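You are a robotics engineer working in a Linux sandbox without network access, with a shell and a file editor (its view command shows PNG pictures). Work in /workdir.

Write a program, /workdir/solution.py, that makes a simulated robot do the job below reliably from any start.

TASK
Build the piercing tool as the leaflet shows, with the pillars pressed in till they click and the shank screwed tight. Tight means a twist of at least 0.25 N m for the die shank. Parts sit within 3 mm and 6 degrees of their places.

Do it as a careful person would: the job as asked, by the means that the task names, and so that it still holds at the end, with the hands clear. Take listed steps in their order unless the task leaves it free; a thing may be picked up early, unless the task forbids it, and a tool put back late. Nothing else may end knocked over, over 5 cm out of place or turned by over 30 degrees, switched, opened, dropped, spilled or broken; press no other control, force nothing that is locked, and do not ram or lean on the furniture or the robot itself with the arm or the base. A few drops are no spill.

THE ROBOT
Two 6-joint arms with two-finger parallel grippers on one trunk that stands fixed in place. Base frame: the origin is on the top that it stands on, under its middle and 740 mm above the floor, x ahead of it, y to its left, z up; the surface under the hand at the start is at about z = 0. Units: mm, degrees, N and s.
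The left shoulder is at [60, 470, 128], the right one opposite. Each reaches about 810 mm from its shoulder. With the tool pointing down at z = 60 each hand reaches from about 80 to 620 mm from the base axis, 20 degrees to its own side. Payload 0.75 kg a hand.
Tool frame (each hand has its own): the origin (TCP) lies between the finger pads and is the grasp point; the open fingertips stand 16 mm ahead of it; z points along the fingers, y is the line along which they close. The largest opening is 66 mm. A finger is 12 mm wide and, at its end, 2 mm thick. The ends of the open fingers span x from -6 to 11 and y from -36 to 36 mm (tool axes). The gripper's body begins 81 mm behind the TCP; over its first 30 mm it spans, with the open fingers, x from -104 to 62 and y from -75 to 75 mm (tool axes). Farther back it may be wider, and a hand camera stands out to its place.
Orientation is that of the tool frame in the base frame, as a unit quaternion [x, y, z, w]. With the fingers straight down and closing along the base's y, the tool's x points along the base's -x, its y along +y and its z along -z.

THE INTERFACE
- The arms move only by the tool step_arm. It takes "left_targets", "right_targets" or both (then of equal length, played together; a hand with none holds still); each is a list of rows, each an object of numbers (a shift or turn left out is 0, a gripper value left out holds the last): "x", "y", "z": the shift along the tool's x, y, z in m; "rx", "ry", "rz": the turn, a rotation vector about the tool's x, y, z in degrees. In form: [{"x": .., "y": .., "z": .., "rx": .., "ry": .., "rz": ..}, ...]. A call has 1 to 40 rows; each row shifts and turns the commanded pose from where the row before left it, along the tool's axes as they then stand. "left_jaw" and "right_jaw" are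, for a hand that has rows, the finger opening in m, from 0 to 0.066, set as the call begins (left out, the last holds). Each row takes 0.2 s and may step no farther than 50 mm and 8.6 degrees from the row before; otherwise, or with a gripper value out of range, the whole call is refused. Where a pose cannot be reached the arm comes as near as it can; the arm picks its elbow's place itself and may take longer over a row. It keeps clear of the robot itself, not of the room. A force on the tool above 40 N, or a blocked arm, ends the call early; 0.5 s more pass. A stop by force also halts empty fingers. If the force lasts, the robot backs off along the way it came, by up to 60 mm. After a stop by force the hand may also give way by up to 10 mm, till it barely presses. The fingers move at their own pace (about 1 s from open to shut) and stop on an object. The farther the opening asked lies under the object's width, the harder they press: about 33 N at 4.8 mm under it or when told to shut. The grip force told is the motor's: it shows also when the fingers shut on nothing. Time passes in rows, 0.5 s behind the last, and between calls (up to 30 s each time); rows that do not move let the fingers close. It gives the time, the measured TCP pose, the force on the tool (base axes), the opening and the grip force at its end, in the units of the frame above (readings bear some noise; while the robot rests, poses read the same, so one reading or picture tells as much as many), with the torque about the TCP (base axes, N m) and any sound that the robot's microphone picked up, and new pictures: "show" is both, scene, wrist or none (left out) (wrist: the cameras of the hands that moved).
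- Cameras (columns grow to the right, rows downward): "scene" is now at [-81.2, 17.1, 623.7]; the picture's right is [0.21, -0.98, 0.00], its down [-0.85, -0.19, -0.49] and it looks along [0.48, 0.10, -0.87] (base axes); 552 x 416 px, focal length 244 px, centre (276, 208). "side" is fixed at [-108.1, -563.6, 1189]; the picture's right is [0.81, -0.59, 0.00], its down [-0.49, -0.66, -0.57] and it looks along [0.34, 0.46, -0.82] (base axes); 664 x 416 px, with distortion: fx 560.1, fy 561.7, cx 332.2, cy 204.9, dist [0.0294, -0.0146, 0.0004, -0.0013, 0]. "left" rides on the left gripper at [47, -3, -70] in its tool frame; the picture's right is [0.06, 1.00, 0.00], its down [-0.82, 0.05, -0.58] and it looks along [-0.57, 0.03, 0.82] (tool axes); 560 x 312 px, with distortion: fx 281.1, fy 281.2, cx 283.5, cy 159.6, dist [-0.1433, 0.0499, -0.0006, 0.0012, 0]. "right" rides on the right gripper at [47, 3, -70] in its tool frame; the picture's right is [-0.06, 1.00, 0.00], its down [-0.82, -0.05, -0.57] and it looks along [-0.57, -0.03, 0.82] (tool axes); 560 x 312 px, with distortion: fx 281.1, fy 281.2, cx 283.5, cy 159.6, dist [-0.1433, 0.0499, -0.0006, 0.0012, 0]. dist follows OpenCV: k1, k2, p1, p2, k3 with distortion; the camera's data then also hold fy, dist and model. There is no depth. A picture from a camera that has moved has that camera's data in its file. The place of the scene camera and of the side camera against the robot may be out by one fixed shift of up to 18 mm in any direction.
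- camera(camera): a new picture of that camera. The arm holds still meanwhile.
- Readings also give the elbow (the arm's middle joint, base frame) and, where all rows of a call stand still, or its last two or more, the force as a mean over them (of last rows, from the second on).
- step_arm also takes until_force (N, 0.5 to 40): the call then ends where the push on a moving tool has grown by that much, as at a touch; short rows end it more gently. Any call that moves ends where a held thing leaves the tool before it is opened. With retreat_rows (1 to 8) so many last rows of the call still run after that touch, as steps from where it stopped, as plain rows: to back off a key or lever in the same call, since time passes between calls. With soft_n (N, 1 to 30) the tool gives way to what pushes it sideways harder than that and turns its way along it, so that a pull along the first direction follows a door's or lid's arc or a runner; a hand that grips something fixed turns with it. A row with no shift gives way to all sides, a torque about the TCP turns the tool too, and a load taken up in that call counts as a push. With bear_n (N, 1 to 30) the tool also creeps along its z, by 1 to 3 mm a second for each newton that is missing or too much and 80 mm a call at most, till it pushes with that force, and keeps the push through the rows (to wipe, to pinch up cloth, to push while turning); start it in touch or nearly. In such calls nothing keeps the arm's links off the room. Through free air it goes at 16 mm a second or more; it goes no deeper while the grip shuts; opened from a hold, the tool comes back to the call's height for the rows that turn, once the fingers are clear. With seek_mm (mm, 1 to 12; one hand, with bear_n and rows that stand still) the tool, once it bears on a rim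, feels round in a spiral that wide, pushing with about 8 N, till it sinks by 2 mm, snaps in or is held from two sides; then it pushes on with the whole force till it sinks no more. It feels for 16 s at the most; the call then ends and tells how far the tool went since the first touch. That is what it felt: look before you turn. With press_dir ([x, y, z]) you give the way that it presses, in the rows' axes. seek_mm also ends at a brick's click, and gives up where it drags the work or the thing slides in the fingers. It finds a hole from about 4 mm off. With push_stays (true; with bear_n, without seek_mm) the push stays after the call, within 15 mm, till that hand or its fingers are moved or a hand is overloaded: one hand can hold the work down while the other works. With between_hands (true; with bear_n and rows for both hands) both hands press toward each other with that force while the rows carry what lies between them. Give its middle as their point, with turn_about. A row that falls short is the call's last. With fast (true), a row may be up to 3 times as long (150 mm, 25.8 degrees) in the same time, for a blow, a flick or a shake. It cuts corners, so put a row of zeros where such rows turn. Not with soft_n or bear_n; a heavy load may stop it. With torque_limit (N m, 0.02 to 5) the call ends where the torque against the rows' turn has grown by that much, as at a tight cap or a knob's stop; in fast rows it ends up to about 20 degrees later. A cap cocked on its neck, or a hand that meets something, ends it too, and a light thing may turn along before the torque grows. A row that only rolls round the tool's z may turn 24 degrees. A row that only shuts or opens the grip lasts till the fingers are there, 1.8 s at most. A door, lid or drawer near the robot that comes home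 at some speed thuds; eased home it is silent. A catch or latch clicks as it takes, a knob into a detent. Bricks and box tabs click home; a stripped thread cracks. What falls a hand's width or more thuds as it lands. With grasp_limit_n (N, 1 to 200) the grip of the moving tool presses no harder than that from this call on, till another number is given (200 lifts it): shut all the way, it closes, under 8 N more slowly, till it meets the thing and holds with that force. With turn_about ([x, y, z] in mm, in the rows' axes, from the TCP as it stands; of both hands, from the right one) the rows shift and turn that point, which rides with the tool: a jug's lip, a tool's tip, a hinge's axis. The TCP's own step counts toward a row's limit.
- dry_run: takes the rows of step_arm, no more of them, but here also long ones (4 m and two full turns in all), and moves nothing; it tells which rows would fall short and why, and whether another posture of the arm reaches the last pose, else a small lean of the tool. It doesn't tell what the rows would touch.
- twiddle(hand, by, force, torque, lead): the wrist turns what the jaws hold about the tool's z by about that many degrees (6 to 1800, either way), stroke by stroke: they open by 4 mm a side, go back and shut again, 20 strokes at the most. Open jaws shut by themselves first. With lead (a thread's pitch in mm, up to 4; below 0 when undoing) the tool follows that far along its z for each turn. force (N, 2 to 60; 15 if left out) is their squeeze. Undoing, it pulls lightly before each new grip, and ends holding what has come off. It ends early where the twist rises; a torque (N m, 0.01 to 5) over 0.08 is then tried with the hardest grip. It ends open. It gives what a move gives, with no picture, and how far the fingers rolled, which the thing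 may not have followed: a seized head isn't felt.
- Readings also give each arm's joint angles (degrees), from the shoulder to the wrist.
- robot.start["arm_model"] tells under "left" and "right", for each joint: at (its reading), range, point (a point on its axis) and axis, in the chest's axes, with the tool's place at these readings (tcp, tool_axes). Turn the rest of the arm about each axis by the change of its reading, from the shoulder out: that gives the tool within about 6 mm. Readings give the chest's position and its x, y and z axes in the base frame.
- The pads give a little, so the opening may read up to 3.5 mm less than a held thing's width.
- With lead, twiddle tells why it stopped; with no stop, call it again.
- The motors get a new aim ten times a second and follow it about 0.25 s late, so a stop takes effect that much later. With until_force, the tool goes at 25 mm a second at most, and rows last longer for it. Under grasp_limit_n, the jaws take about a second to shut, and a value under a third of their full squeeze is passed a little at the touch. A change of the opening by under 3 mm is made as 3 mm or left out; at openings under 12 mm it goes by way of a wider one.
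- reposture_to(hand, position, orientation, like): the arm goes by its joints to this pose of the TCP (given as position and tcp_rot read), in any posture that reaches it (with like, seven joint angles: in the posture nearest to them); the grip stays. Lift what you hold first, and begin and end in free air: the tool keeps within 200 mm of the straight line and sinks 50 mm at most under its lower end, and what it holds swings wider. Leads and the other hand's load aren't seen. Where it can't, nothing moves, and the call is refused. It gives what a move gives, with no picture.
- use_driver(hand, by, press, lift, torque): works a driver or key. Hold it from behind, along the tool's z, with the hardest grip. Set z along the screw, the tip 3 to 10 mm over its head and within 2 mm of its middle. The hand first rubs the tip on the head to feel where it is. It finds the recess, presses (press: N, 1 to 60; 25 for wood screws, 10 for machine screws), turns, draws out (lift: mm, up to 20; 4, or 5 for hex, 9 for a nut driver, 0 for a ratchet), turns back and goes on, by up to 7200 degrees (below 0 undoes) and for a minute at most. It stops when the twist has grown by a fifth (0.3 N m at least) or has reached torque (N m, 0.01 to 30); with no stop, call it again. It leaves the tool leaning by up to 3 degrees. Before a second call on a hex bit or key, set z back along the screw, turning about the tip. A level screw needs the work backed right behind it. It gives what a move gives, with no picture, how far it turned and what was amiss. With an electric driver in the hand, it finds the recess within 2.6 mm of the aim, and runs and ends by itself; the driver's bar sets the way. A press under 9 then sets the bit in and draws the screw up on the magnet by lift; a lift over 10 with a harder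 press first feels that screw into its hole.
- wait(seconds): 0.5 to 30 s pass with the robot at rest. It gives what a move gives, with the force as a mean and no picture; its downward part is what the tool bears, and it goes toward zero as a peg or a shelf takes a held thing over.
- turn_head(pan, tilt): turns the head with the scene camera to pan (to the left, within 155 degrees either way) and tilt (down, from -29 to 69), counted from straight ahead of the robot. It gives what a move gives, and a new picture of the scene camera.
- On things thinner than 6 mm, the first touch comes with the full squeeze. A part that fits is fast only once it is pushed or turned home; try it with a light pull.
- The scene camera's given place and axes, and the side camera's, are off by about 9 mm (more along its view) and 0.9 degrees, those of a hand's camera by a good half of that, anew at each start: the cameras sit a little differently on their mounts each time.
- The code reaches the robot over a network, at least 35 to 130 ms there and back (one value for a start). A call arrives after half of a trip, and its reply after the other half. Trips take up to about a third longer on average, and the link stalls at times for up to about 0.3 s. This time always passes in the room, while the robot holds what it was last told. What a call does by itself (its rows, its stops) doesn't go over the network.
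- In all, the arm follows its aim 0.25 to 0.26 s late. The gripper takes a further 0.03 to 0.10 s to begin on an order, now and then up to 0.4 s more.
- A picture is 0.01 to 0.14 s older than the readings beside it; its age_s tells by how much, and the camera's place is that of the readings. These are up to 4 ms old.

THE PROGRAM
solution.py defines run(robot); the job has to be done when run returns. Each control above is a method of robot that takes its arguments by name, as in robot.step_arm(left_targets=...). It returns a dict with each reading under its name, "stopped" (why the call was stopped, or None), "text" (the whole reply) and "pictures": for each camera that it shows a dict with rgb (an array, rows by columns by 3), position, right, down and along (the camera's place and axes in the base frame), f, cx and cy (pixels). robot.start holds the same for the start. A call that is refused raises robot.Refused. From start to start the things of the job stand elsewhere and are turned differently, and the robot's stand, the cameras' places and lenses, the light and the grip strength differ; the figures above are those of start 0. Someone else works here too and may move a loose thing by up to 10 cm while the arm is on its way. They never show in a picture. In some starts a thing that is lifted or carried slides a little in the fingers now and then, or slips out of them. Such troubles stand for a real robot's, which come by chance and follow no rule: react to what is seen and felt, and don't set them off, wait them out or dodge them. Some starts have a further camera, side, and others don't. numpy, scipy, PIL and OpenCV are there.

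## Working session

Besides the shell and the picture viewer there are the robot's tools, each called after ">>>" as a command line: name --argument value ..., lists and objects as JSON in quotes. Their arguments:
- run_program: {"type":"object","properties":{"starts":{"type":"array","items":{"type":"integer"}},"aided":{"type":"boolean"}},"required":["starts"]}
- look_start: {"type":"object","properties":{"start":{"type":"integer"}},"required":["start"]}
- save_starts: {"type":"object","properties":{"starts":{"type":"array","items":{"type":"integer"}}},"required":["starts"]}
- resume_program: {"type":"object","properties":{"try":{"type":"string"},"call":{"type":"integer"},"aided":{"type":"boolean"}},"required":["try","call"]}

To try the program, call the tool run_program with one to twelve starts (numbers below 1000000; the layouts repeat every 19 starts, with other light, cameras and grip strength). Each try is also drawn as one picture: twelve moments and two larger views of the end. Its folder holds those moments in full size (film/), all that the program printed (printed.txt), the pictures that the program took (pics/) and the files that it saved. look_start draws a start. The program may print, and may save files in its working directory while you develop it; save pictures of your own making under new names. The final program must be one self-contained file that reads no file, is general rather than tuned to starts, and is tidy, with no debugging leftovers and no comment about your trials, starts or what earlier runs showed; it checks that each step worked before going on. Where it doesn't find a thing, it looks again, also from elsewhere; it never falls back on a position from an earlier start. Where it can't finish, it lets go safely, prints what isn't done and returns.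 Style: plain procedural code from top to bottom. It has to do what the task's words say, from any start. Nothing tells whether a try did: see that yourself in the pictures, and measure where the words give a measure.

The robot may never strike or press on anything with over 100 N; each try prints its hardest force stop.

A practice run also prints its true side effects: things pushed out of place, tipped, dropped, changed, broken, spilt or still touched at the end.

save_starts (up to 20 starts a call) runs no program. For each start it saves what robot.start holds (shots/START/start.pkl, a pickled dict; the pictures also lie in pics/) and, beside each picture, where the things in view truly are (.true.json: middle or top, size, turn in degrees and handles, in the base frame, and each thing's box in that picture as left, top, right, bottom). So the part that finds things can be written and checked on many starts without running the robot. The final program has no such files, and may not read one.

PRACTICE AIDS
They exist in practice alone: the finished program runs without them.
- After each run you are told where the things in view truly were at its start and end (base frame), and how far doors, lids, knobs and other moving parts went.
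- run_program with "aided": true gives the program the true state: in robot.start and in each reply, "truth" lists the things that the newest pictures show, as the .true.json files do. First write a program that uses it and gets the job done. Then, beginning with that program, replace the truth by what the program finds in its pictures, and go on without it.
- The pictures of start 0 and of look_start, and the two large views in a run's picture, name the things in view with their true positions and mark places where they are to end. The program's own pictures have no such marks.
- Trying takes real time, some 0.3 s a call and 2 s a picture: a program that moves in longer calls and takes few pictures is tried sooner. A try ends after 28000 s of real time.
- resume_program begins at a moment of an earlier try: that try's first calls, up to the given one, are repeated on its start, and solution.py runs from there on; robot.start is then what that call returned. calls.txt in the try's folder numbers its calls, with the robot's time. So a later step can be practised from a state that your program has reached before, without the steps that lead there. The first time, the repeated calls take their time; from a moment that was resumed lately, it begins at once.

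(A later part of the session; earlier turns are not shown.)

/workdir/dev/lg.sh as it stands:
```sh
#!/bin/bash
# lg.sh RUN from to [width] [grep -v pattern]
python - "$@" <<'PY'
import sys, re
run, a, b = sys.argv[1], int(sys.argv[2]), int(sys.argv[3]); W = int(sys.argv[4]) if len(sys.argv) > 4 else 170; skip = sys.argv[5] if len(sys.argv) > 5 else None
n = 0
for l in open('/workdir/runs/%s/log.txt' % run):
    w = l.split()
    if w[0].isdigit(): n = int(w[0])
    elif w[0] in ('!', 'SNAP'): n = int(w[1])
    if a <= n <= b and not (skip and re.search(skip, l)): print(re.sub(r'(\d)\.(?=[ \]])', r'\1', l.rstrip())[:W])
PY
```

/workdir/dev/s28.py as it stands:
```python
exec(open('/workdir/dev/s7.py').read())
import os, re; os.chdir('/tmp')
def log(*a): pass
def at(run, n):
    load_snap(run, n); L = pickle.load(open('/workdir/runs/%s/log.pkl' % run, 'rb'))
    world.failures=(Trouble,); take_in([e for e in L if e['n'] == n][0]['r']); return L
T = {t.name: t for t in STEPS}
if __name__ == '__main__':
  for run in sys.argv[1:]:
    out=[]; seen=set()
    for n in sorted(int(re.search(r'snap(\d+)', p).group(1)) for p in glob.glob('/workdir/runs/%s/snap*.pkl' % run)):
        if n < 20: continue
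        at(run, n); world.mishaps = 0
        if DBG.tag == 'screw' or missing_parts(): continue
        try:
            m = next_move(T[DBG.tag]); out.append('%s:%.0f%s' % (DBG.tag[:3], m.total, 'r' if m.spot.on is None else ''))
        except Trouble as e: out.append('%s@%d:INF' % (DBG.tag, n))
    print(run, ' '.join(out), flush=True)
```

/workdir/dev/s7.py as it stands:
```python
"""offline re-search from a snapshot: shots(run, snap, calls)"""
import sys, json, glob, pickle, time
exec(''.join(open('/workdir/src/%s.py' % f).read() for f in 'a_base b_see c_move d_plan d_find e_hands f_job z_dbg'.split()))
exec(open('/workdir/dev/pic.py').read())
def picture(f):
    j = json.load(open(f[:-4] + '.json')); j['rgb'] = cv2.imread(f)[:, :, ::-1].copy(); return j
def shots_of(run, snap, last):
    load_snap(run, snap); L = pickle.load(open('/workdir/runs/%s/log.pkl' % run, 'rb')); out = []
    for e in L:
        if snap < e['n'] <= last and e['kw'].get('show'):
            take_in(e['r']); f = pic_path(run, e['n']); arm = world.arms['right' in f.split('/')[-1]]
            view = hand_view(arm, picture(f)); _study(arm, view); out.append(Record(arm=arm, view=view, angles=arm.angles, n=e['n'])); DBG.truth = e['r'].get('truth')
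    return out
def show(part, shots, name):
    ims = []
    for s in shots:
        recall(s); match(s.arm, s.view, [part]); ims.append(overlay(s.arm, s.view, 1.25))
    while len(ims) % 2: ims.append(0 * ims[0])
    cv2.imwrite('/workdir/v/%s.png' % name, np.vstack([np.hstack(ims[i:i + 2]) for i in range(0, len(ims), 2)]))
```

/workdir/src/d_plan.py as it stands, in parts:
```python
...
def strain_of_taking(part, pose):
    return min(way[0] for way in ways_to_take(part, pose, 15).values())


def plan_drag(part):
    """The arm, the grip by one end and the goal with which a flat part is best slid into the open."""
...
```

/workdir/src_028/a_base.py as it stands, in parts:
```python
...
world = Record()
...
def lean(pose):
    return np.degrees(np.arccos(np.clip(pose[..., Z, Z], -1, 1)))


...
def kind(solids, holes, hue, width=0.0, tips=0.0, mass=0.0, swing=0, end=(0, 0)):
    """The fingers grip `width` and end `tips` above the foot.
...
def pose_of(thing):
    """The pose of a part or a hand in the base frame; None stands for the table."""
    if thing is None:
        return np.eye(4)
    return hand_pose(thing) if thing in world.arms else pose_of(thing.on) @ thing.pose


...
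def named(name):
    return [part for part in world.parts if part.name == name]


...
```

View /workdir/v/m1.png

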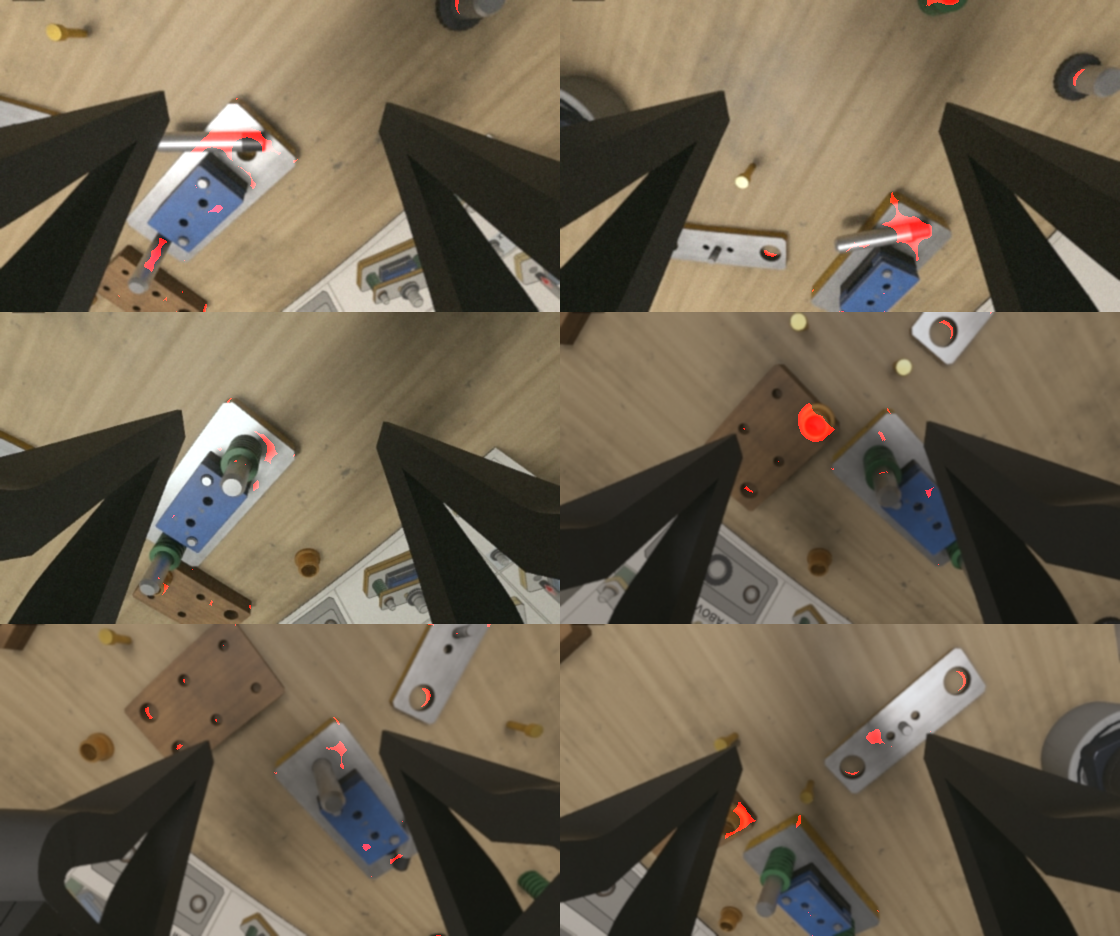

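```bash
cd /workdir && cat > dev/s29.py <<'EOF'
exec(open('/workdir/dev/s28.py').read().split("if __name__")[0])
at('026_start119', 531); p = [p for p in named('pillar') if p.kind.lying][0]
for mis in (0, 1):
    world.mishaps = mis
    try:
        arm, grip, goal = plan_drag(p)
        print('%s tilt %.0f x %.0f way %s later %.1f' % (arm.name, 180-lean(grip), grip[0,3], (goal-pose_of(p))[:2,3].round(), strain_of_taking(p, goal)))
    except Trouble as e: print(e)
print(pose_of(p))
EOF
python dev/s29.py; dev/lg.sh 028_start138 163 324 190 | cut -c1-170 | awk 'NR<75'
```

```text
right tilt 8 x 32 way [-52. -30.] later 0.2
right tilt 8 x 32 way [-60.   0.] later 0.2
[[ -0.73   0.68  -0.   328.79]
 [ -0.68  -0.73  -0.    45.3 ]
 [ -0.    -0.     1.    23.83]
 [  0.     0.     0.     1.  ]]
163 LOOK l [-0.3 -0 -0.6 0.1 0 0] shoe:0.98/1.3/1.4 rack:1.00/0.5/0.5 block:0.96/0.5/1.3 bridge:0.77/0.7/0.9 bush:0.83/0.3/0.6 button:0.74/0.2/0.6
CAND button 4 6 [('U', [435.0, 18.0], 0.8), ('U', [435.0, 15.0], 0.79), ('U', [435.0, 15.0], 0.79), ('L', [438.0, 9.0], 0.42), ('L', [444.0, 18.0], 0.35)] [([461.0, -31.0
FIND button 4 (False, array([432., 20]), np.float64(-0.0))
==== button left 8 3.8 t 408.9
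164 l n17 [427 21 85] miss [0.1 0.4 1.6] F [1 0 1] w 55.9
165 LOOK l [0.2 0 0.3 0 0.1 -0.1] shoe:0.88/1.9/0.2 block:0.84/0.9/0.9 bridge:0.95/1.2/0.7 button:0.84/0.4/1.0 button:0.76/1.1/0.4 dowel:0.53/0.9/0.6
166 l n4 [432 20 54] miss [0.3 0.6 1.8] F [1 -0 1] w 29.7
167 LOOK l [-0 0.1 -0 0 -0 -0.1] shoe:1.00/1.1/0.8 block:0.85/1.2/0.5 button:0.72/0.7/0.4
168 l n4 [433 20 38] miss [0.1 0.5 0.3] F [-0 -1 0] w 29.7
169 LOOK l [0 0 -0 -0 0 0.1] shoe:1.00/1.2/0.6 block:0.88/1.4/0.6 button:0.69/0.6/0.4
170 l n5 [433 20 31] miss [-0.6 0.1 -0.9] F [-2 -1 1] w 29.7
172 l n6 miss [0.5 0.8 0.1] F [0 -0 -1] w 14.6 push -1.0 foot [23.9 -67.8 13.1] err [48.2 -135 0.1] z 13 tilt 0/0.2
173 LOOK l [0.1 0 -0 0 -0 0] err [48.5 -135 -0.6] z 14 tilt 0/1.0 shoe:1.00/0.9/0.4 block:0.85/1.1/1.1 button:0.79/2.2/0.7
174 l n23 miss [0.7 -0.4 1.1] F [1 0 1] w 14.6 foot [13.7 0.2 55.2] err [27.7 0.7 0.2] z 55 tilt 1/0.0
175 LOOK l [-0.4 0 -0.4 0 0 -0] err [27.6 0.8 0.4] z 55 tilt 1/0.1 shoe:1.00/1.3/1.0 rack:0.99/0.5/0.7 plate:1.00/0.9/0.6 block:0.85/0.6/1.2 button:0.84/0.3/0.0 button:0.
176 l n3 miss [0.2 -0.9 -0] F [0 -0 0] w 14.6 foot [14 0.9 48.1] err [28.9 2.4 1.1] z 47 tilt 1/0.0
177 LOOK l [0.1 0.1 0.1 0 0 0.1] err [29.3 2.3 0.9] z 47 tilt 1/0.0 shoe:1.00/0.6/0.4 rack:0.98/0.3/0.5 plate:1.00/0.6/0.9 block:0.82/0.5/1.2 button:0.89/0.6/0.3 dowel:0.
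178 l n3 miss [0 0.7 0.7] F [0 1 0] w 14.6 foot [15 -0.2 44.9] err [30.1 -0.7 0.9] z 44 tilt 1/0.0
179 l n2 miss [-0.3 0.2 -1] F [1 0 0] w 14.6 foot [14.9 0.5 43.1] err [29.9 0.9 1.1] z 42 tilt 1/0.3
180 l n3 miss [-0.5 -0.1 0.3] F [-0 0 0] w 14.6 push 0.0 foot [15 0.7 39.4] err [30 1.2 0.4] z 39 tilt 1/0.3
181 l n2 miss [0.4 -0.1 1.7] F [1 1 8] w 14.6 push 1.0 foot [14.2 0.1 38.6] err [29.2 0.6 0.6] z 38 tilt 4/0.4
182 l n2 miss [1 -0.1 2.2] F [2 0 7] w 14.6 push 1.0 foot [13.6 -0.2 38.3] err [28.7 0.3 0.3] z 37 tilt 6/0.7
183 l n2 miss [0.8 -0.1 1.6] F [-0 1 5] w 14.6 push 2.5 foot [13.7 -0.2 38.4] err [28.8 0.4 0.4] z 37 tilt 6/0.5
184 l n11 miss [0.2 0.3 0.9] F [-2 1 4] w 14.6 push 2.5 foot [14.5 0.2 37.9] err [29.6 1.7 -0.1] z 37 tilt 6/0.7
185 LOOK l [-0 -0.3 0.1 -0.1 -0 -0] err [29.5 1.8 0.3] z 37 tilt 6/1.0 shoe:0.85/1.5/0.4 block:0.77/0.7/1.2 button:0.83/0.4/1.3 button:0.84/1.0/1.3 dowel:0.27/1.0/0.6
186 l n2 miss [0.4 -0.1 2.3] F [4 1 3] w 14.6 push 1.0 foot [14.2 0.3 38] err [29.2 1.7 0] z 37 tilt 7/0.7
187 l n2 miss [0.4 0.2 1.5] F [0 1 8] w 14.6 push 2.5 foot [14.3 0 38] err [29.3 0.5 0] z 37 tilt 8/0.7
188 l n12 miss [0.2 -0 1.5] F [-0 -1 6] w 14.6 push 2.5 foot [14.4 0.2 38] err [29.4 0.8 -0] z 37 tilt 7/0.5
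189 LOOK l [-0.3 0.2 -0.1 0.1 0 0.1] err [29.4 0.6 0.2] z 37 tilt 7/1.7 shoe:1.00/1.3/0.7 rack:0.98/0.5/0.7 plate:1.00/0.9/0.4 block:0.69/0.7/1.9 button:0.77/1.0/1.2 dowe
190 l n2 miss [0.5 -0.5 1.5] F [4 -0 7] w 14.6 push 4.0 foot [14 0.4 38.2] err [28.9 1 0.2] z 36 tilt 8/0.5
191 l n11 miss [0.5 0.7 1.4] F [1 2 6] w 14.6 push 4.0 foot [14.3 -0.4 38] err [29.4 0.1 0] z 37 tilt 8/0.8
192 LOOK l [0.2 -0.3 0.2 -0.1 -0 0] err [29.7 0.9 0.3] z 37 tilt 8/5.3 shoe:0.76/1.5/0.6 block:0.69/0.7/0.8 button:0.80/0.4/1.2 button:0.86/5.0/0.8 dowel:0.27/1.0/0.7
193 LOOK l [0 -0 -0 -0 0 -0] err [29.7 0.9 0.3] z 37 tilt 8/5.4 shoe:0.76/0.5/0.5 block:0.68/0.5/0.7 button:0.81/0.3/0.8 button:0.78/0.9/0.2 dowel:0.27/1.0/0.5
194 l n3 miss [1.1 0.2 1.4] F [5 -1 -1] w 14.6 push -1.0 foot [13.8 -0.4 44.6] err [28.8 -0.9 0.6] z 43 tilt 3/0.3
195 l n11 miss [-0.7 -0.3 -0.5] F [-4 -0 -0] w 14.6 foot [15.1 1.1 47.7] err [31.1 2.7 0.7] z 47 tilt 3/0.2
196 LOOK l [0 0.4 -0 0 -0 -0.1] err [31.5 2.3 0.9] z 47 tilt 3/0.3 shoe:1.00/1.4/0.5 rack:0.95/0.5/0.6 plate:1.00/1.0/1.0 block:0.76/0.7/1.7 button:0.83/0.4/0.1 button:0.
197 l n3 miss [-0.3 0.5 -0.7] F [-3 -0 -0] w 14.6 foot [15.4 0.2 43.5] err [30.3 0.7 0.5] z 42 tilt 3/0.5
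198 l n2 miss [0.4 -1.9 0.8] F [-4 0 -1] w 14.6 foot [13.3 1.7 44.9] err [26.2 4.1 0.9] z 44 tilt 3/0.5
199 l n2 miss [-0.9 0.4 -2.3] F [4 -0 0] w 14.6 foot [15.6 0.7 41.8] err [31.5 1.2 0.8] z 41 tilt 3/0.4
200 l n3 miss [0.5 0.8 1.6] F [-2 0 0] w 14.6 push 0.0 foot [14.8 -0.6 40.8] err [29.7 -1.1 0.8] z 40 tilt 2/0.4
201 l n2 miss [0.8 1 1.4] F [1 -0 7] w 14.6 push 1.0 foot [14.6 -1 39.6] err [28.6 -1.5 0.6] z 38 tilt 2/0.5
202 l n2 miss [1.1 0.9 2.5] F [0 0 9] w 14.6 push 1.0 foot [14.4 -1 39.6] err [28.4 -1.5 0.6] z 38 tilt 2/0.5
203 l n2 miss [1 0.8 1.4] F [4 0 5] w 14.6 push 2.5 foot [14.4 -0.9 39.5] err [28.4 -1.4 0.5] z 38 tilt 2/0.5
204 l n11 miss [-1.4 -0.4 0.6] F [-3 -0 4] w 14.6 push 2.5 foot [15.5 1.6 38.7] err [30.5 2.9 0.7] z 38 tilt 3/0.9
205 LOOK l [-0.2 -0.5 0.1 -0.1 -0 0] err [30 3 0.7] z 38 tilt 3/1.1 shoe:0.86/1.6/0.6 block:0.75/0.7/1.4 button:0.85/0.4/1.0 button:0.86/1.1/0.4 dowel:0.33/1.0/0.6
206 l n2 miss [0.8 0.5 1.6] F [1 1 7] w 14.6 push 1.0 foot [14.2 -0.3 37.7] err [29.2 0.2 -0.3] z 36 tilt 9/0.6
207 l n2 miss [0.9 0.4 2.5] F [1 0 8] w 14.6 push 1.0 foot [14 -0.4 37.8] err [29.1 0 -0.2] z 36 tilt 9/0.7
208 l n2 miss [1.1 0.6 1.2] F [3 1 7] w 14.6 push 2.5 foot [13.9 -0.6 37.5] err [29 -0.2 0.5] z 36 tilt 10/0.8
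209 l n11 miss [0.5 -0.9 -0.6] F [2 -1 1] w 14.6 push 2.5 foot [13.7 0.6 35.4] err [28.7 1.2 0.4] z 34 tilt 9/0.6
210 LOOK l [-0.4 0.6 0.1 0 0 -0] err [28.7 0.6 0.4] z 34 tilt 9/0.9 shoe:1.00/1.5/0.6 rack:0.98/0.5/0.5 plate:1.00/1.0/0.7 block:0.71/0.7/2.6 button:0.76/0.4/0.1 button:0
211 l n2 miss [1 -0.3 1.1] F [1 0 0] w 14.6 push 1.0 foot [13.6 -0.1 35.2] err [28.7 0.5 0.2] z 34 tilt 8/0.8
212 l n2 miss [0.9 -0.3 1.2] F [2 -1 2] w 14.6 push 2.5 foot [13.6 -0.1 35.3] err [28.7 0.6 0.3] z 34 tilt 8/0.7
213 l n11 miss [-1.1 1 -2.8] F [1 1 1] w 14.6 push 2.5 foot [16.2 0.5 31.4] err [32.2 0.9 0.4] z 31 tilt 2/0.6
214 LOOK l [0.3 -0.2 0.2 0 -0 0.1] err [32.2 1.2 0.5] z 31 tilt 2/0.6 shoe:0.77/1.8/0.6 block:0.38/0.7/0.8 button:0.85/0.4/1.0 button:0.90/1.2/0.9 dowel:0.30/1.2/0.6
215 LOOK l [0 0 0 -0 -0 -0] err [32.2 1.2 0.5] z 31 tilt 2/0.6 shoe:0.76/0.7/0.4 block:0.36/0.6/0.7 button:0.84/0.3/0.6 button:0.88/0.9/0.2 dowel:0.30/1.2/0.6
threaded
216 l n3 miss [-1.1 0.6 4] F [-4 1 6] w 14.6 push 1.0 foot [16 0.6 31.5] err [32 1.1 0.5] z 31 tilt 2/0.6
217 l n2 miss [-1.2 0.6 1.5] F [-1 1 7] w 14.6 push 2.5 foot [16.1 0.6 31.5] err [32.1 1.1 0.5] z 31 tilt 2/0.6
218 l n11 miss [-1.2 0.3 -1] F [-2 -1 2] w 14.6 push 2.5 foot [16 0.8 29] err [31.9 2.5 0] z 28 tilt 1/0.5
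219 LOOK l [0.2 0.1 -0.4 0 0.1 0.1] err [32.2 2.5 0.7] z 28 tilt 1/0.5 shoe:0.97/1.7/0.9 rack:0.93/0.5/0.7 plate:0.98/0.9/0.6 block:0.74/0.7/2.4 button:0.88/1.2/0.7 punch
220 l n3 miss [-0.3 0.7 3.4] F [-4 -1 5] w 14.6 push 1.0 foot [15.7 0.2 29.5] err [30.7 0.7 0.5] z 28 tilt 1/0.3
221 l n2 miss [-0.7 0.8 1.5] F [-2 0 4] w 14.6 push 2.5 foot [15.9 0.1 29.5] err [30.9 0.7 0.5] z 28 tilt 1/0.6
222 l n11 miss [-1.1 1.2 1.8] F [-3 1 5] w 14.6 push 2.5 foot [16.3 0.2 29.8] err [32.3 0.7 0.8] z 28 tilt 2/0.5
223 LOOK l [0 -0.2 0.3 -0 -0.1 -0.1] err [32.1 0.8 0.6] z 28 tilt 2/0.5 shoe:0.72/1.8/0.6 block:0.40/0.8/1.0 button:0.86/0.4/1.0 button:0.91/1.2/0.2 dowel:0.32/1.2/0.9
224 l n2 miss [-1.1 0.9 1.5] F [-1 1 9] w 14.6 push 4.0 foot [16.2 0.3 29.5] err [32.2 0.8 0.5] z 28 tilt 2/0.5
225 l n11 miss [-1.9 0.3 1.2] F [-1 -1 8] w 14.6 push 4.0 foot [16.5 1.2 29.3] err [31.5 2.8 0.3] z 28 tilt 0/0.6
226 LOOK l [-0.2 0.2 -0.4 -0 0.1 -0.1] err [31.5 2.7 1.2] z 28 tilt 0/0.4 shoe:0.97/1.7/0.9 rack:0.94/0.5/0.4 plate:0.98/0.9/0.6 block:0.69/0.7/1.4 button:0.90/1.2/0.9 pu
227 l n11 miss [-1.3 1.1 1.6] F [-1 2 8] w 14.6 push 6.0 foot [16.5 0.4 30.3] err [32.6 0.9 1.3] z 28 tilt 2/0.8
228 LOOK l [-0.2 -0.5 0.3 0 -0 0.1] err [31.9 0.9 0.6] z 28 tilt 2/0.9 shoe:0.75/1.8/1.2 block:0.43/0.7/0.7 button:0.84/0.4/1.1 button:0.91/1.2/0.8 dowel:0.28/1.0/0.3
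229 l n11 miss [-1.8 0 1.4] F [-2 -1 12] w 14.6 push 8.0 foot [16.3 1.5 29.6] err [31.3 3.1 1.6] z 28 tilt 0/0.2
230 LOOK l [0.3 0.4 -0.2 -0 0 -0.1] err [31.7 2.8 2.2] z 28 tilt 0/0.5 shoe:0.97/1.7/0.9 rack:0.97/0.5/0.5 plate:1.00/0.9/0.6 block:0.71/0.7/1.6 button:0.88/1.2/1.1 punch
231 l n3 miss [-0.8 0.2 0.6] F [-5 1 -2] w 14.6 push -1.0 foot [16.3 1.3 34.3] err [31.3 1.8 1.3] z 33 tilt 0/0.2
232 LOOK l [-0 0.1 -0.3 -0 -0.1 -0] err [31.4 1.6 1.8] z 33 tilt 0/0.2 shoe:0.97/0.7/1.1 rack:0.95/0.3/1.4 plate:1.00/0.6/0.6 block:0.70/0.6/1.5 button:0.82/1.2/0.5 punch
233 l n3 miss [-1.4 0.6 0.1] F [-5 1 1] w 14.6 foot [16.3 0.8 32.3] err [31.3 1.3 2.3] z 30 tilt 0/0.1
```

```bash
cd /workdir && dev/lg.sh 028_start140 707 800 150 | sed 's/shoe:.* punch:/punch:/' | cut -c1-135 | awk 'NR<80'
```

```text
707 r n5 [404 -329 49] miss [0.8 0.1 0.2] F [-1 0 2] w 26.9
709 r n6 [404 -330 61] miss [-0.1 -1 -0.2] F [-1 0 -2] w 11.7 push -1.0
710 LOOK r [0 -0 -0.1 0 0 0] err [-764.6 119 0.2] z 13 tilt 1/1.7 punch:0.96/2.3/1.2
711 r n35 miss [-1.2 0.5 -0.2] F [1 0 1] w 11.7 foot [-15.1 1.5 95.3] err [-30.9 3.8 0.3] z 95 tilt 2/0.2
712 LOOK r [0.3 -0.1 0.3 0 -0 0.2] err [-31.1 3.9 -0.4] z 95 tilt 2/0.3 plate:0.87/1.5/0.6 punch:0.89/0.7/0.5
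713 r n3 miss [-2.1 0.1 -4.2] F [-5 0 -1] w 11.7 foot [-16.4 2.7 85.3] err [-32.9 4.9 -0.7] z 85 tilt 3/1.3
714 LOOK r [-0 -0 -0 0 0 -0] err [-32.9 4.7 -0.7] z 85 tilt 3/1.3 plate:0.84/0.6/0.4 punch:0.89/0.6/0.4
715 r n3 miss [-0.3 -1 0] F [3 1 0] w 11.7 foot [-15.7 -0.2 85.6] err [-31.8 0.1 -0.5] z 86 tilt 2/0.6
716 r n2 miss [0.3 1 0.6] F [5 -0 -0] w 11.7 foot [-13.5 0.6 86.1] err [-27.5 1.5 0.1] z 86 tilt 2/0.2
717 r n2 miss [0.8 -0.1 -0.1] F [6 0 0] w 11.7 foot [-14 -0.4 85.5] err [-28.3 -0.4 -0.5] z 85 tilt 2/0.2
718 r n4 miss [0.9 -0.5 1.4] F [6 0 -0] w 11.7 push 0.0 foot [-14.4 -0.8 82] err [-29.9 -1.5 -0] z 82 tilt 2/0.3
719 r n2 miss [0.4 -0.7 1.1] F [7 0 3] w 11.7 push 1.0 foot [-14.9 -0.8 80.6] err [-30.1 -0.5 -0.4] z 81 tilt 1/0.5
720 r n2 miss [1 -0.8 2.4] F [1 1 5] w 11.7 push 1.0 foot [-14.5 -1.4 80.5] err [-30 -2 -0.5] z 81 tilt 2/0.6
721 r n2 miss [0.8 -0.4 1.5] F [2 0 8] w 11.7 push 2.5 foot [-14.4 -1.4 80.4] err [-30 -2 -0.6] z 81 tilt 2/0.6
722 r n5 miss [-0.6 -0.1 1.5] F [-5 2 3] w 11.7 push 2.5 foot [-15.6 -0.4 80.5] err [-31.7 0.3 -0.5] z 81 tilt 3/0.9
723 LOOK r [-0 0.2 -0.2 -0 0 -0.1] err [-31.8 0.5 -0.4] z 81 tilt 3/1.0 plate:0.81/1.1/0.5 bush:0.81/0.6/0.6 punch:0.86/1.2/0.9 pillar:
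724 LOOK r [0 0.1 -0.1 0 0 -0] err [-31.8 0.6 -0.4] z 81 tilt 3/0.7 plate:0.81/0.5/0.6 bush:0.88/0.4/0.4 punch:0.77/1.1/0.8 pillar:0.74
725 r n3 miss [0.7 -0.8 5.4] F [-6 -1 -1] w 11.7 push -1.0 foot [-14.3 -1.2 89.9] err [-29.9 -1.8 -0.1] z 90 tilt 2/0.6
726 r n5 miss [-0.1 -1.3 -0.2] F [7 0 1] w 11.7 foot [-15.6 -0.4 89.4] err [-32.1 -1.1 0.4] z 89 tilt 3/0.4
727 LOOK r [0.1 -0.1 0.1 0 -0 -0] err [-32.5 -1 -0.5] z 89 tilt 3/0.9 plate:0.84/1.1/0.7 punch:0.85/0.9/1.0
728 r n4 miss [-1.6 0.5 -0.5] F [1 -1 -1] w 11.7 foot [-15.4 1.9 85.1] err [-31.3 3.1 0.1] z 85 tilt 2/0.7
729 r n2 miss [-0.5 -0.4 0] F [-6 -0 -1] w 11.7 foot [-15.2 0.4 85.6] err [-30.4 0.4 -0.4] z 86 tilt 2/0.4
730 r n4 miss [1.2 -0.9 0.1] F [0 0 3] w 11.7 push 0.0 foot [-14.4 -1.4 80.6] err [-28.9 -2.4 -0.4] z 81 tilt 2/0.2
731 r n2 miss [0.4 -0.5 2.5] F [6 -0 3] w 11.7 push 1.0 foot [-14.8 -1.1 80.7] err [-30.2 -1.8 -0.3] z 81 tilt 2/0.4
732 r n2 miss [0.6 -0.7 1.5] F [5 0 4] w 11.7 push 2.5 foot [-14.8 -1.1 80.7] err [-30.2 -1.7 -0.3] z 81 tilt 2/0.5
733 r n5 miss [-0.1 0.2 1.3] F [-5 2 4] w 11.7 push 2.5 foot [-15.1 -0.1 80.5] err [-30.1 0.3 -0.5] z 81 tilt 2/0.9
734 LOOK r [-0.1 0.1 0 -0 0 0] err [-29.8 0.3 -0.5] z 81 tilt 2/0.6 plate:0.83/1.1/0.5 bush:0.81/0.5/0.4 punch:0.86/1.2/0.4 pillar:0.78
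735 r n2 miss [0.3 -0.2 2.5] F [-7 1 1] w 11.7 push 1.0 foot [-14.6 -0.4 80.5] err [-29.8 -0 -0.5] z 81 tilt 2/0.6
736 r n2 miss [0.3 -0.3 1.6] F [-4 2 5] w 11.7 push 2.5 foot [-14.9 -0.4 80.6] err [-30.2 -1 -0.4] z 81 tilt 3/0.9
737 r n5 miss [1 -1 1.5] F [3 1 5] w 11.7 push 2.5 foot [-14.8 -1.5 80.5] err [-30.2 -2.2 -0.5] z 81 tilt 3/0.4
738 LOOK r [-0.1 -0.3 -0.1 0 -0 -0.1] err [-30.2 -2.5 -0.3] z 81 tilt 3/0.3 plate:0.85/1.1/0.8 punch:0.82/1.3/0.3
739 r n2 miss [0.7 -0.2 1.3] F [2 -0 5] w 11.7 push 4.0 foot [-14.7 -1.8 80.5] err [-30 -2.3 -0.5] z 81 tilt 3/1.0
740 r n5 miss [-0.5 0.8 1.6] F [-4 2 8] w 11.7 push 4.0 foot [-14.8 -0.4 80.7] err [-29.7 0.1 -0.4] z 80 tilt 4/1.5
741 LOOK r [0.1 -0.1 0.1 -0 0 0] err [-29.7 0 -0.5] z 80 tilt 4/1.5 plate:0.71/1.1/0.6 bush:0.84/0.5/0.1 punch:0.87/1.3/0.4 pillar:0.64
742 LOOK r [-0 0 -0.1 0 0 -0] err [-29.8 0 -0.5] z 80 tilt 4/1.6 plate:0.78/0.5/0.5 bush:0.88/0.4/0.3 punch:0.88/1.2/0.4 pillar:0.70/0.
743 r n3 miss [2.4 1.3 2.9] F [4 0 -1] w 11.7 push -1.0 foot [-11.5 -1 87.4] err [-24.9 -1.1 -0.6] z 88 tilt 2/0.5
744 r n5 miss [1.1 -0.3 -0.7] F [6 -1 0] w 11.7 foot [-14.1 -0.8 88.8] err [-29.5 -0.7 -0.2] z 89 tilt 2/0.4
745 LOOK r [-0.1 0.1 0 -0 -0 0] err [-29.5 -0.4 -1.1] z 89 tilt 2/0.5 plate:0.84/1.1/0.4 punch:0.81/0.9/0.6
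746 r n3 miss [0.2 0 0.3] F [6 1 0] w 11.7 foot [-14.6 0.3 85.8] err [-29.8 0.3 -0.2] z 86 tilt 2/0.7
747 r n4 miss [0.4 -0 3] F [5 -0 1] w 11.7 push 0.0 foot [-14.4 -0 83.5] err [-29.6 0 -0.5] z 84 tilt 2/0.5
748 r n2 miss [-0.5 -0.1 -0.5] F [6 1 1] w 11.7 push 1.0 foot [-15.1 0.7 80.5] err [-31.2 0.9 -0.5] z 81 tilt 2/0.6
749 r n2 miss [-0.3 -0.2 2.4] F [5 -0 4] w 11.7 push 1.0 foot [-14.8 0.2 80.4] err [-31 0.6 -0.6] z 81 tilt 2/0.3
750 r n2 miss [1 -0.1 1.5] F [3 1 9] w 11.7 push 2.5 foot [-13.9 -0.8 80.4] err [-29.2 -0.6 -0.6] z 81 tilt 4/0.1
751 r n5 miss [-0.5 0.9 1.6] F [-4 0 3] w 11.7 push 2.5 foot [-14.7 0.5 80.5] err [-30.6 2.1 -0.5] z 81 tilt 4/0.9
752 LOOK r [0 -0 0.2 0 0.1 0.1] err [-30.8 2.2 -0.6] z 81 tilt 4/1.1 plate:0.79/1.1/0.5 bush:0.78/0.5/0.5 punch:0.89/1.2/0.9 pillar:0.8
753 r n2 miss [0.3 0.4 2.3] F [1 1 6] w 11.7 push 1.0 foot [-14 -0.1 80.1] err [-30.2 0.5 -0.9] z 80 tilt 5/0.6
754 r n2 miss [-0.2 0.1 1.5] F [-3 1 4] w 11.7 push 2.5 foot [-14.8 0.3 80.1] err [-30.9 0.8 -0.9] z 81 tilt 4/0.7
755 r n5 miss [0.6 -0.3 1.5] F [5 1 4] w 11.7 push 2.5 foot [-14.5 -0.7 80.1] err [-29.9 -1.5 -0.9] z 81 tilt 3/0.3
756 LOOK r [0 -0.1 -0.2 -0 -0 -0.1] err [-31.3 -1.3 -0.6] z 81 tilt 3/0.8 plate:0.82/1.1/0.7 punch:0.80/1.3/0.5
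757 r n2 miss [0.2 -0.5 1.4] F [3 1 8] w 11.7 push 4.0 foot [-15 -0.8 80.4] err [-31.1 -0.2 -0.6] z 81 tilt 3/0.9
758 r n5 miss [-0.6 0.4 1.6] F [-3 1 6] w 11.7 push 4.0 foot [-15.2 0.2 80.5] err [-31.1 0.9 -0.5] z 81 tilt 3/1.2
759 LOOK r [-0.1 0.2 -0 -0 0 -0] err [-31.1 1.2 -0.6] z 81 tilt 3/1.0 plate:0.73/1.1/0.5 bush:0.82/0.5/0.2 punch:0.88/1.3/0.2 pillar:0.
760 LOOK r [-0.1 0.1 0.1 0 0 0] err [-31.1 1.2 -0.6] z 81 tilt 3/1.0 plate:0.82/0.5/0.7 bush:0.73/0.4/0.2 punch:0.85/1.1/0.2 pillar:0.6
761 r n3 miss [0.3 0.5 1.5] F [-4 0 -2] w 11.7 push -1.0 foot [-13.7 0.2 85.9] err [-29 0.5 -0.1] z 86 tilt 3/0.2
762 r n5 miss [0.2 0.2 -0.7] F [4 0 -0] w 11.7 foot [-14.5 0.3 88.8] err [-30.7 0.5 -0.2] z 89 tilt 3/0.5
763 LOOK r [0.1 -0.1 -0.1 0 -0 0] err [-30.7 0.5 -0.1] z 89 tilt 3/0.6 plate:0.84/1.1/0.5 punch:0.81/0.9/0.3
764 r n3 miss [-0.1 0 2] F [5 0 1] w 11.7 foot [-14.7 0.4 87.5] err [-30.9 0.6 -0.5] z 88 tilt 3/0.6
765 r n2 miss [-0.3 -0.1 1.8] F [6 1 0] w 11.7 foot [-14.9 0.4 87.3] err [-31.1 0.7 -0.7] z 87 tilt 3/0.6
766 r n2 miss [-0.2 -0.2 0.3] F [6 -1 1] w 11.7 foot [-14.8 0.3 85.8] err [-31 0.6 -0.2] z 86 tilt 3/0.5
767 r n4 miss [1.3 0.9 -0.3] F [3 1 5] w 11.7 push 0.0 foot [-12.5 -0.1 80.2] err [-27.7 0.9 -0.8] z 80 tilt 5/0.6
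768 r n2 miss [0.7 0.5 2.6] F [7 1 4] w 11.7 push 1.0 foot [-12.6 -0.1 80.3] err [-27.9 1 -0.7] z 80 tilt 4/0.8
769 r n2 miss [0 0.6 1.5] F [-3 1 3] w 11.7 push 2.5 foot [-13.2 0.4 80.4] err [-28.4 1.6 -0.6] z 81 tilt 3/0.5
770 r n5 miss [-0.1 1.9 1.7] F [-3 1 5] w 11.7 push 2.5 foot [-13.1 1.2 80.6] err [-28.3 2.5 -0.4] z 81 tilt 3/0.4
771 LOOK r [-0 -0 0.1 -0 0 -0] err [-28.3 2.6 -0.5] z 81 tilt 3/0.3 plate:0.79/1.1/0.4 bush:0.79/0.5/0.3 punch:0.86/1.2/0.4 pillar:0.72
772 r n2 miss [1.7 0.1 2.2] F [0 0 3] w 11.7 push 1.0 foot [-13 -1.4 80.2] err [-27.6 -2.2 -0.8] z 81 tilt 3/0.6
773 r n2 miss [1.1 0.9 1.5] F [1 2 6] w 11.7 push 2.5 foot [-13.1 -1.3 80.2] err [-28.6 -1.9 -0.8] z 81 tilt 3/0.5
774 r n5 miss [0.5 -1.1 1.8] F [7 1 5] w 11.7 push 2.5 foot [-14.9 -1.7 80.5] err [-31.3 -2.2 -0.5] z 81 tilt 3/0.2
775 LOOK r [-0.1 0 -0 -0 -0 0] err [-31.3 -2.1 -0.4] z 81 tilt 3/0.2 plate:0.79/1.2/0.4 punch:0.85/1.3/0.3
776 r n2 miss [0.5 0.1 1.3] F [4 -0 9] w 11.7 push 4.0 foot [-14.5 -1.5 80.4] err [-30.8 -1.7 -0.6] z 81 tilt 3/1.1
777 r n5 miss [-0.5 0.6 1.5] F [-2 2 6] w 11.7 push 4.0 foot [-14.5 -0.1 80.4] err [-30.7 0.5 -0.6] z 81 tilt 2/0.8
778 LOOK r [-0.1 -0 0.2 -0 0.1 0] err [-30.6 0.5 -0.7] z 81 tilt 2/0.7 plate:0.75/1.1/0.5 bush:0.84/0.5/0.4 punch:0.88/1.3/0.3 pillar:0
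779 LOOK r [0.1 0 -0 0 0 -0] err [-30.7 0.5 -0.7] z 81 tilt 2/0.7 plate:0.74/0.5/0.3 bush:0.78/0.4/0.2 punch:0.81/1.1/0.1 pillar:0.73/0
780 r n3 miss [0.9 0.2 3.9] F [-5 1 -1] w 11.7 push -1.0 foot [-13.3 -0.6 88.4] err [-28.9 -1.3 -0.6] z 89 tilt 2/0.5
781 r n5 miss [-0.4 -0.5 0.2] F [3 -1 -0] w 11.7 foot [-14.4 0.1 89.7] err [-30.9 0.4 -0.3] z 90 tilt 2/0.5
782 LOOK r [0 -0.1 -0 0 -0 -0] err [-30.9 0.4 -0.2] z 90 tilt 2/0.4 plate:0.87/1.1/0.4 punch:0.79/0.9/0.4
783 r n4 miss [-0.2 -0.1 -1.4] F [0 -0 0] w 11.7 foot [-14.1 0.4 84.1] err [-30.3 1.7 -0.9] z 84 tilt 2/0.5
784 r n3 miss [0.6 0 0.3] F [-0 0 1] w 11.7 push 0.0 foot [-13.4 -0.3 80.8] err [-28.8 -0.1 -1.2] z 81 tilt 2/0.5
785 r n2 miss [0.6 0.3 2] F [5 0 1] w 11.7 push 1.0 foot [-13.9 -0.1 80.3] err [-29.1 1.1 -0.7] z 81 tilt 2/0.3
786 r n2 miss [0.3 0.2 2.5] F [4 0 4] w 11.7 push 1.0 foot [-14 -0.1 80.3] err [-30.3 1.3 -0.7] z 81 tilt 2/0.6
```

```bash
cd /workdir && for r in 136 140 142 133 135 138 139 141; do echo == $r; awk '/==== plate/{p=1} /SNAP.*punch/{p=0} p' runs/028_start$r/log.txt | grep -v "^ *guess" | awk '/^seat|pressed|TROUBLE/{print "   " $0} /foot/ && / w 4[6-9]/{last=$0} /^seat/ && last{print last; last=""}' | cut -c1-170; done
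```

```text
== 136
   seat plate [-0.29 0.18 83.] err [-1.4 -0.1 1.] z 81 tilt 0/0.6 yaw 0.0/0.1
514 l n10 miss [0.7 -0.6 1.4] F [1. -0. 2.] w 49.8 push 2.5 foot [-1. -0.2 82.3] err [-1.8 -0.3 0.3] z 81 tilt 0/0.7 yaw 0.0/0.0
   pressed []
   seat plate [-0.32 0.13 79.22] err [0.3 -0.1 1.2] z 75 tilt 2/2.4 yaw 0.0/0.1
   pressed []
   seat plate [-0.32 0.08 73.46] err [-1.9 0. 0.4] z 69 tilt 2/1.9 yaw 0.0/0.1
   pressed []
   seat plate [-0.28 0.07 70.27] err [-1.2 -0.1 0.3] z 69 tilt 0/0.4 yaw 0.0/0.1
== 140
   seat plate [-0.22 -0.25 81.93] err [-0.4 -1.4 0.9] z 81 tilt 1/0.7 yaw 0.0/-0.3
603 l n10 miss [0.8 -0.1 1.3] F [-2. -1. -0.] w 49.8 push 2.5 foot [-0.9 -0.3 81.4] err [-0.9 -1.3 0.4] z 81 tilt 1/0.7 yaw 0.0/-0.1
   pressed []
   seat plate [0.26 -0.09 78.11] err [-0.2 -0. 0.1] z 76 tilt 1/1.4 yaw 0.0/-0.3
   pressed []
   seat plate [0.22 0.1 73.09] err [2. -0.4 0.1] z 68 tilt 3/2.8 yaw 0.0/-0.3
   pressed []
   seat plate [0.39 0.23 69.47] err [1.4 -0. 0.5] z 69 tilt 0/0.2 yaw 0.0/-0.3
== 142
   seat plate [-0.02 0.22 81.58] err [0.3 0.3 0.6] z 80 tilt 1/1.0 yaw 0.0/0.3
593 r n10 miss [1. -0.5 1.2] F [2. 0. 2.] w 49.6 push 2.5 foot [1. 0.5 81.3] err [0.9 0.5 0.3] z 80 tilt 1/0.4 yaw 0.0/0.3
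   pressed []
   seat plate [-0.1 0.26 74.79] err [-2.1 -1.5 0.7] z 68 tilt 5/4.2 yaw 0.0/0.3
   pressed []
   seat plate [-0.51 -0.12 70.43] err [-1.5 -1.7 0.4] z 68 tilt 3/2.3 yaw -1.0/-0.1
   pressed []
   seat plate [-0.49 -0.3 70.29] err [-1.5 -1.7 0.3] z 69 tilt 2/1.6 yaw 0.0/-0.1
   pressed []
   seat plate [-0.54 -0.47 69.99] err [-1.6 -1.5 1.] z 69 tilt 1/0.3 yaw 0.0/-0.1
== 133
   seat plate [-0.39 -0.34 75.95] err [1.9 -0.4 0.9] z 69 tilt 5/4.6 yaw 0.0/0.1
566 l n10 miss [0.9 -0.1 0.9] F [3. 1. -3.] w 49.7 push 2.5 foot [-0.8 -0.5 77.3] err [-0.7 -0.6 0.3] z 72 tilt 3/0.6 yaw 0.0/0.3
   pressed []
   seat plate [-0.17 0.03 69.09] err [0.7 1. 0.1] z 69 tilt 0/0.4 yaw -1.0/0.1
== 135
   seat plate [-0.12 -0. 75.98] err [-3.4 0. 0.9] z 69 tilt 5/4.4 yaw -1.0/-0.4
498 l n10 miss [1. -1.1 0.9] F [3. -1. -0.] w 49.8 push 2.5 foot [-1.6 0.3 75.3] err [-3.4 0.3 0.3] z 69 tilt 5/0.8 yaw 0.0/-0.5
   pressed []
   seat plate [-0.2 0.11 69.77] err [-1.3 -0. 0.8] z 69 tilt 0/0.6 yaw -1.0/-0.4
== 138
   seat plate [0.13 -0.03 75.82] err [-2.2 -0.1 0.8] z 69 tilt 5/4.4 yaw 0.0/0.4
662 r n10 miss [0.7 -0.3 1.3] F [2. 0. 3.] w 49.7 push 2.5 foot [0.5 -0.8 75.9] err [-0.6 -0.7 0.9] z 69 tilt 5/0.6 yaw 0.0/0.4
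   pressed []
   seat plate [-0.02 0.19 69.34] err [-0. 1.2 0.3] z 69 tilt 0/0.1 yaw 1.0/0.6
== 139
   seat plate [0.09 0.34 75.96] err [2.7 -0.2 0.9] z 69 tilt 4/4.3 yaw 1.0/0.5
678 l n10 miss [0.3 -0.5 1.2] F [1. 1. 1.] w 49.7 push 2.5 foot [0.1 0.7 75.7] err [1.5 0. 0.7] z 69 tilt 4/0.7 yaw 1.0/0.4
   pressed []
   seat plate [-0.06 0.57 69.23] err [0.9 1.1 0.2] z 69 tilt 0/0.5 yaw 0.0/0.4
== 141
   seat plate [0.17 -0.05 75.81] err [-2.1 -0.2 0.8] z 69 tilt 5/4.5 yaw 0.0/-0.1
503 l n10 miss [0.5 -0.4 1.1] F [2. -0. 5.] w 49.7 push 2.5 foot [-0.7 -0. 75.9] err [-1.5 0.1 0.9] z 69 tilt 5/0.5 yaw 0.0/0.1
   pressed []
   seat plate [0.39 0.15 69.6] err [0.4 0. 0.6] z 69 tilt 0/0.5 yaw 0.0/-0.0
```

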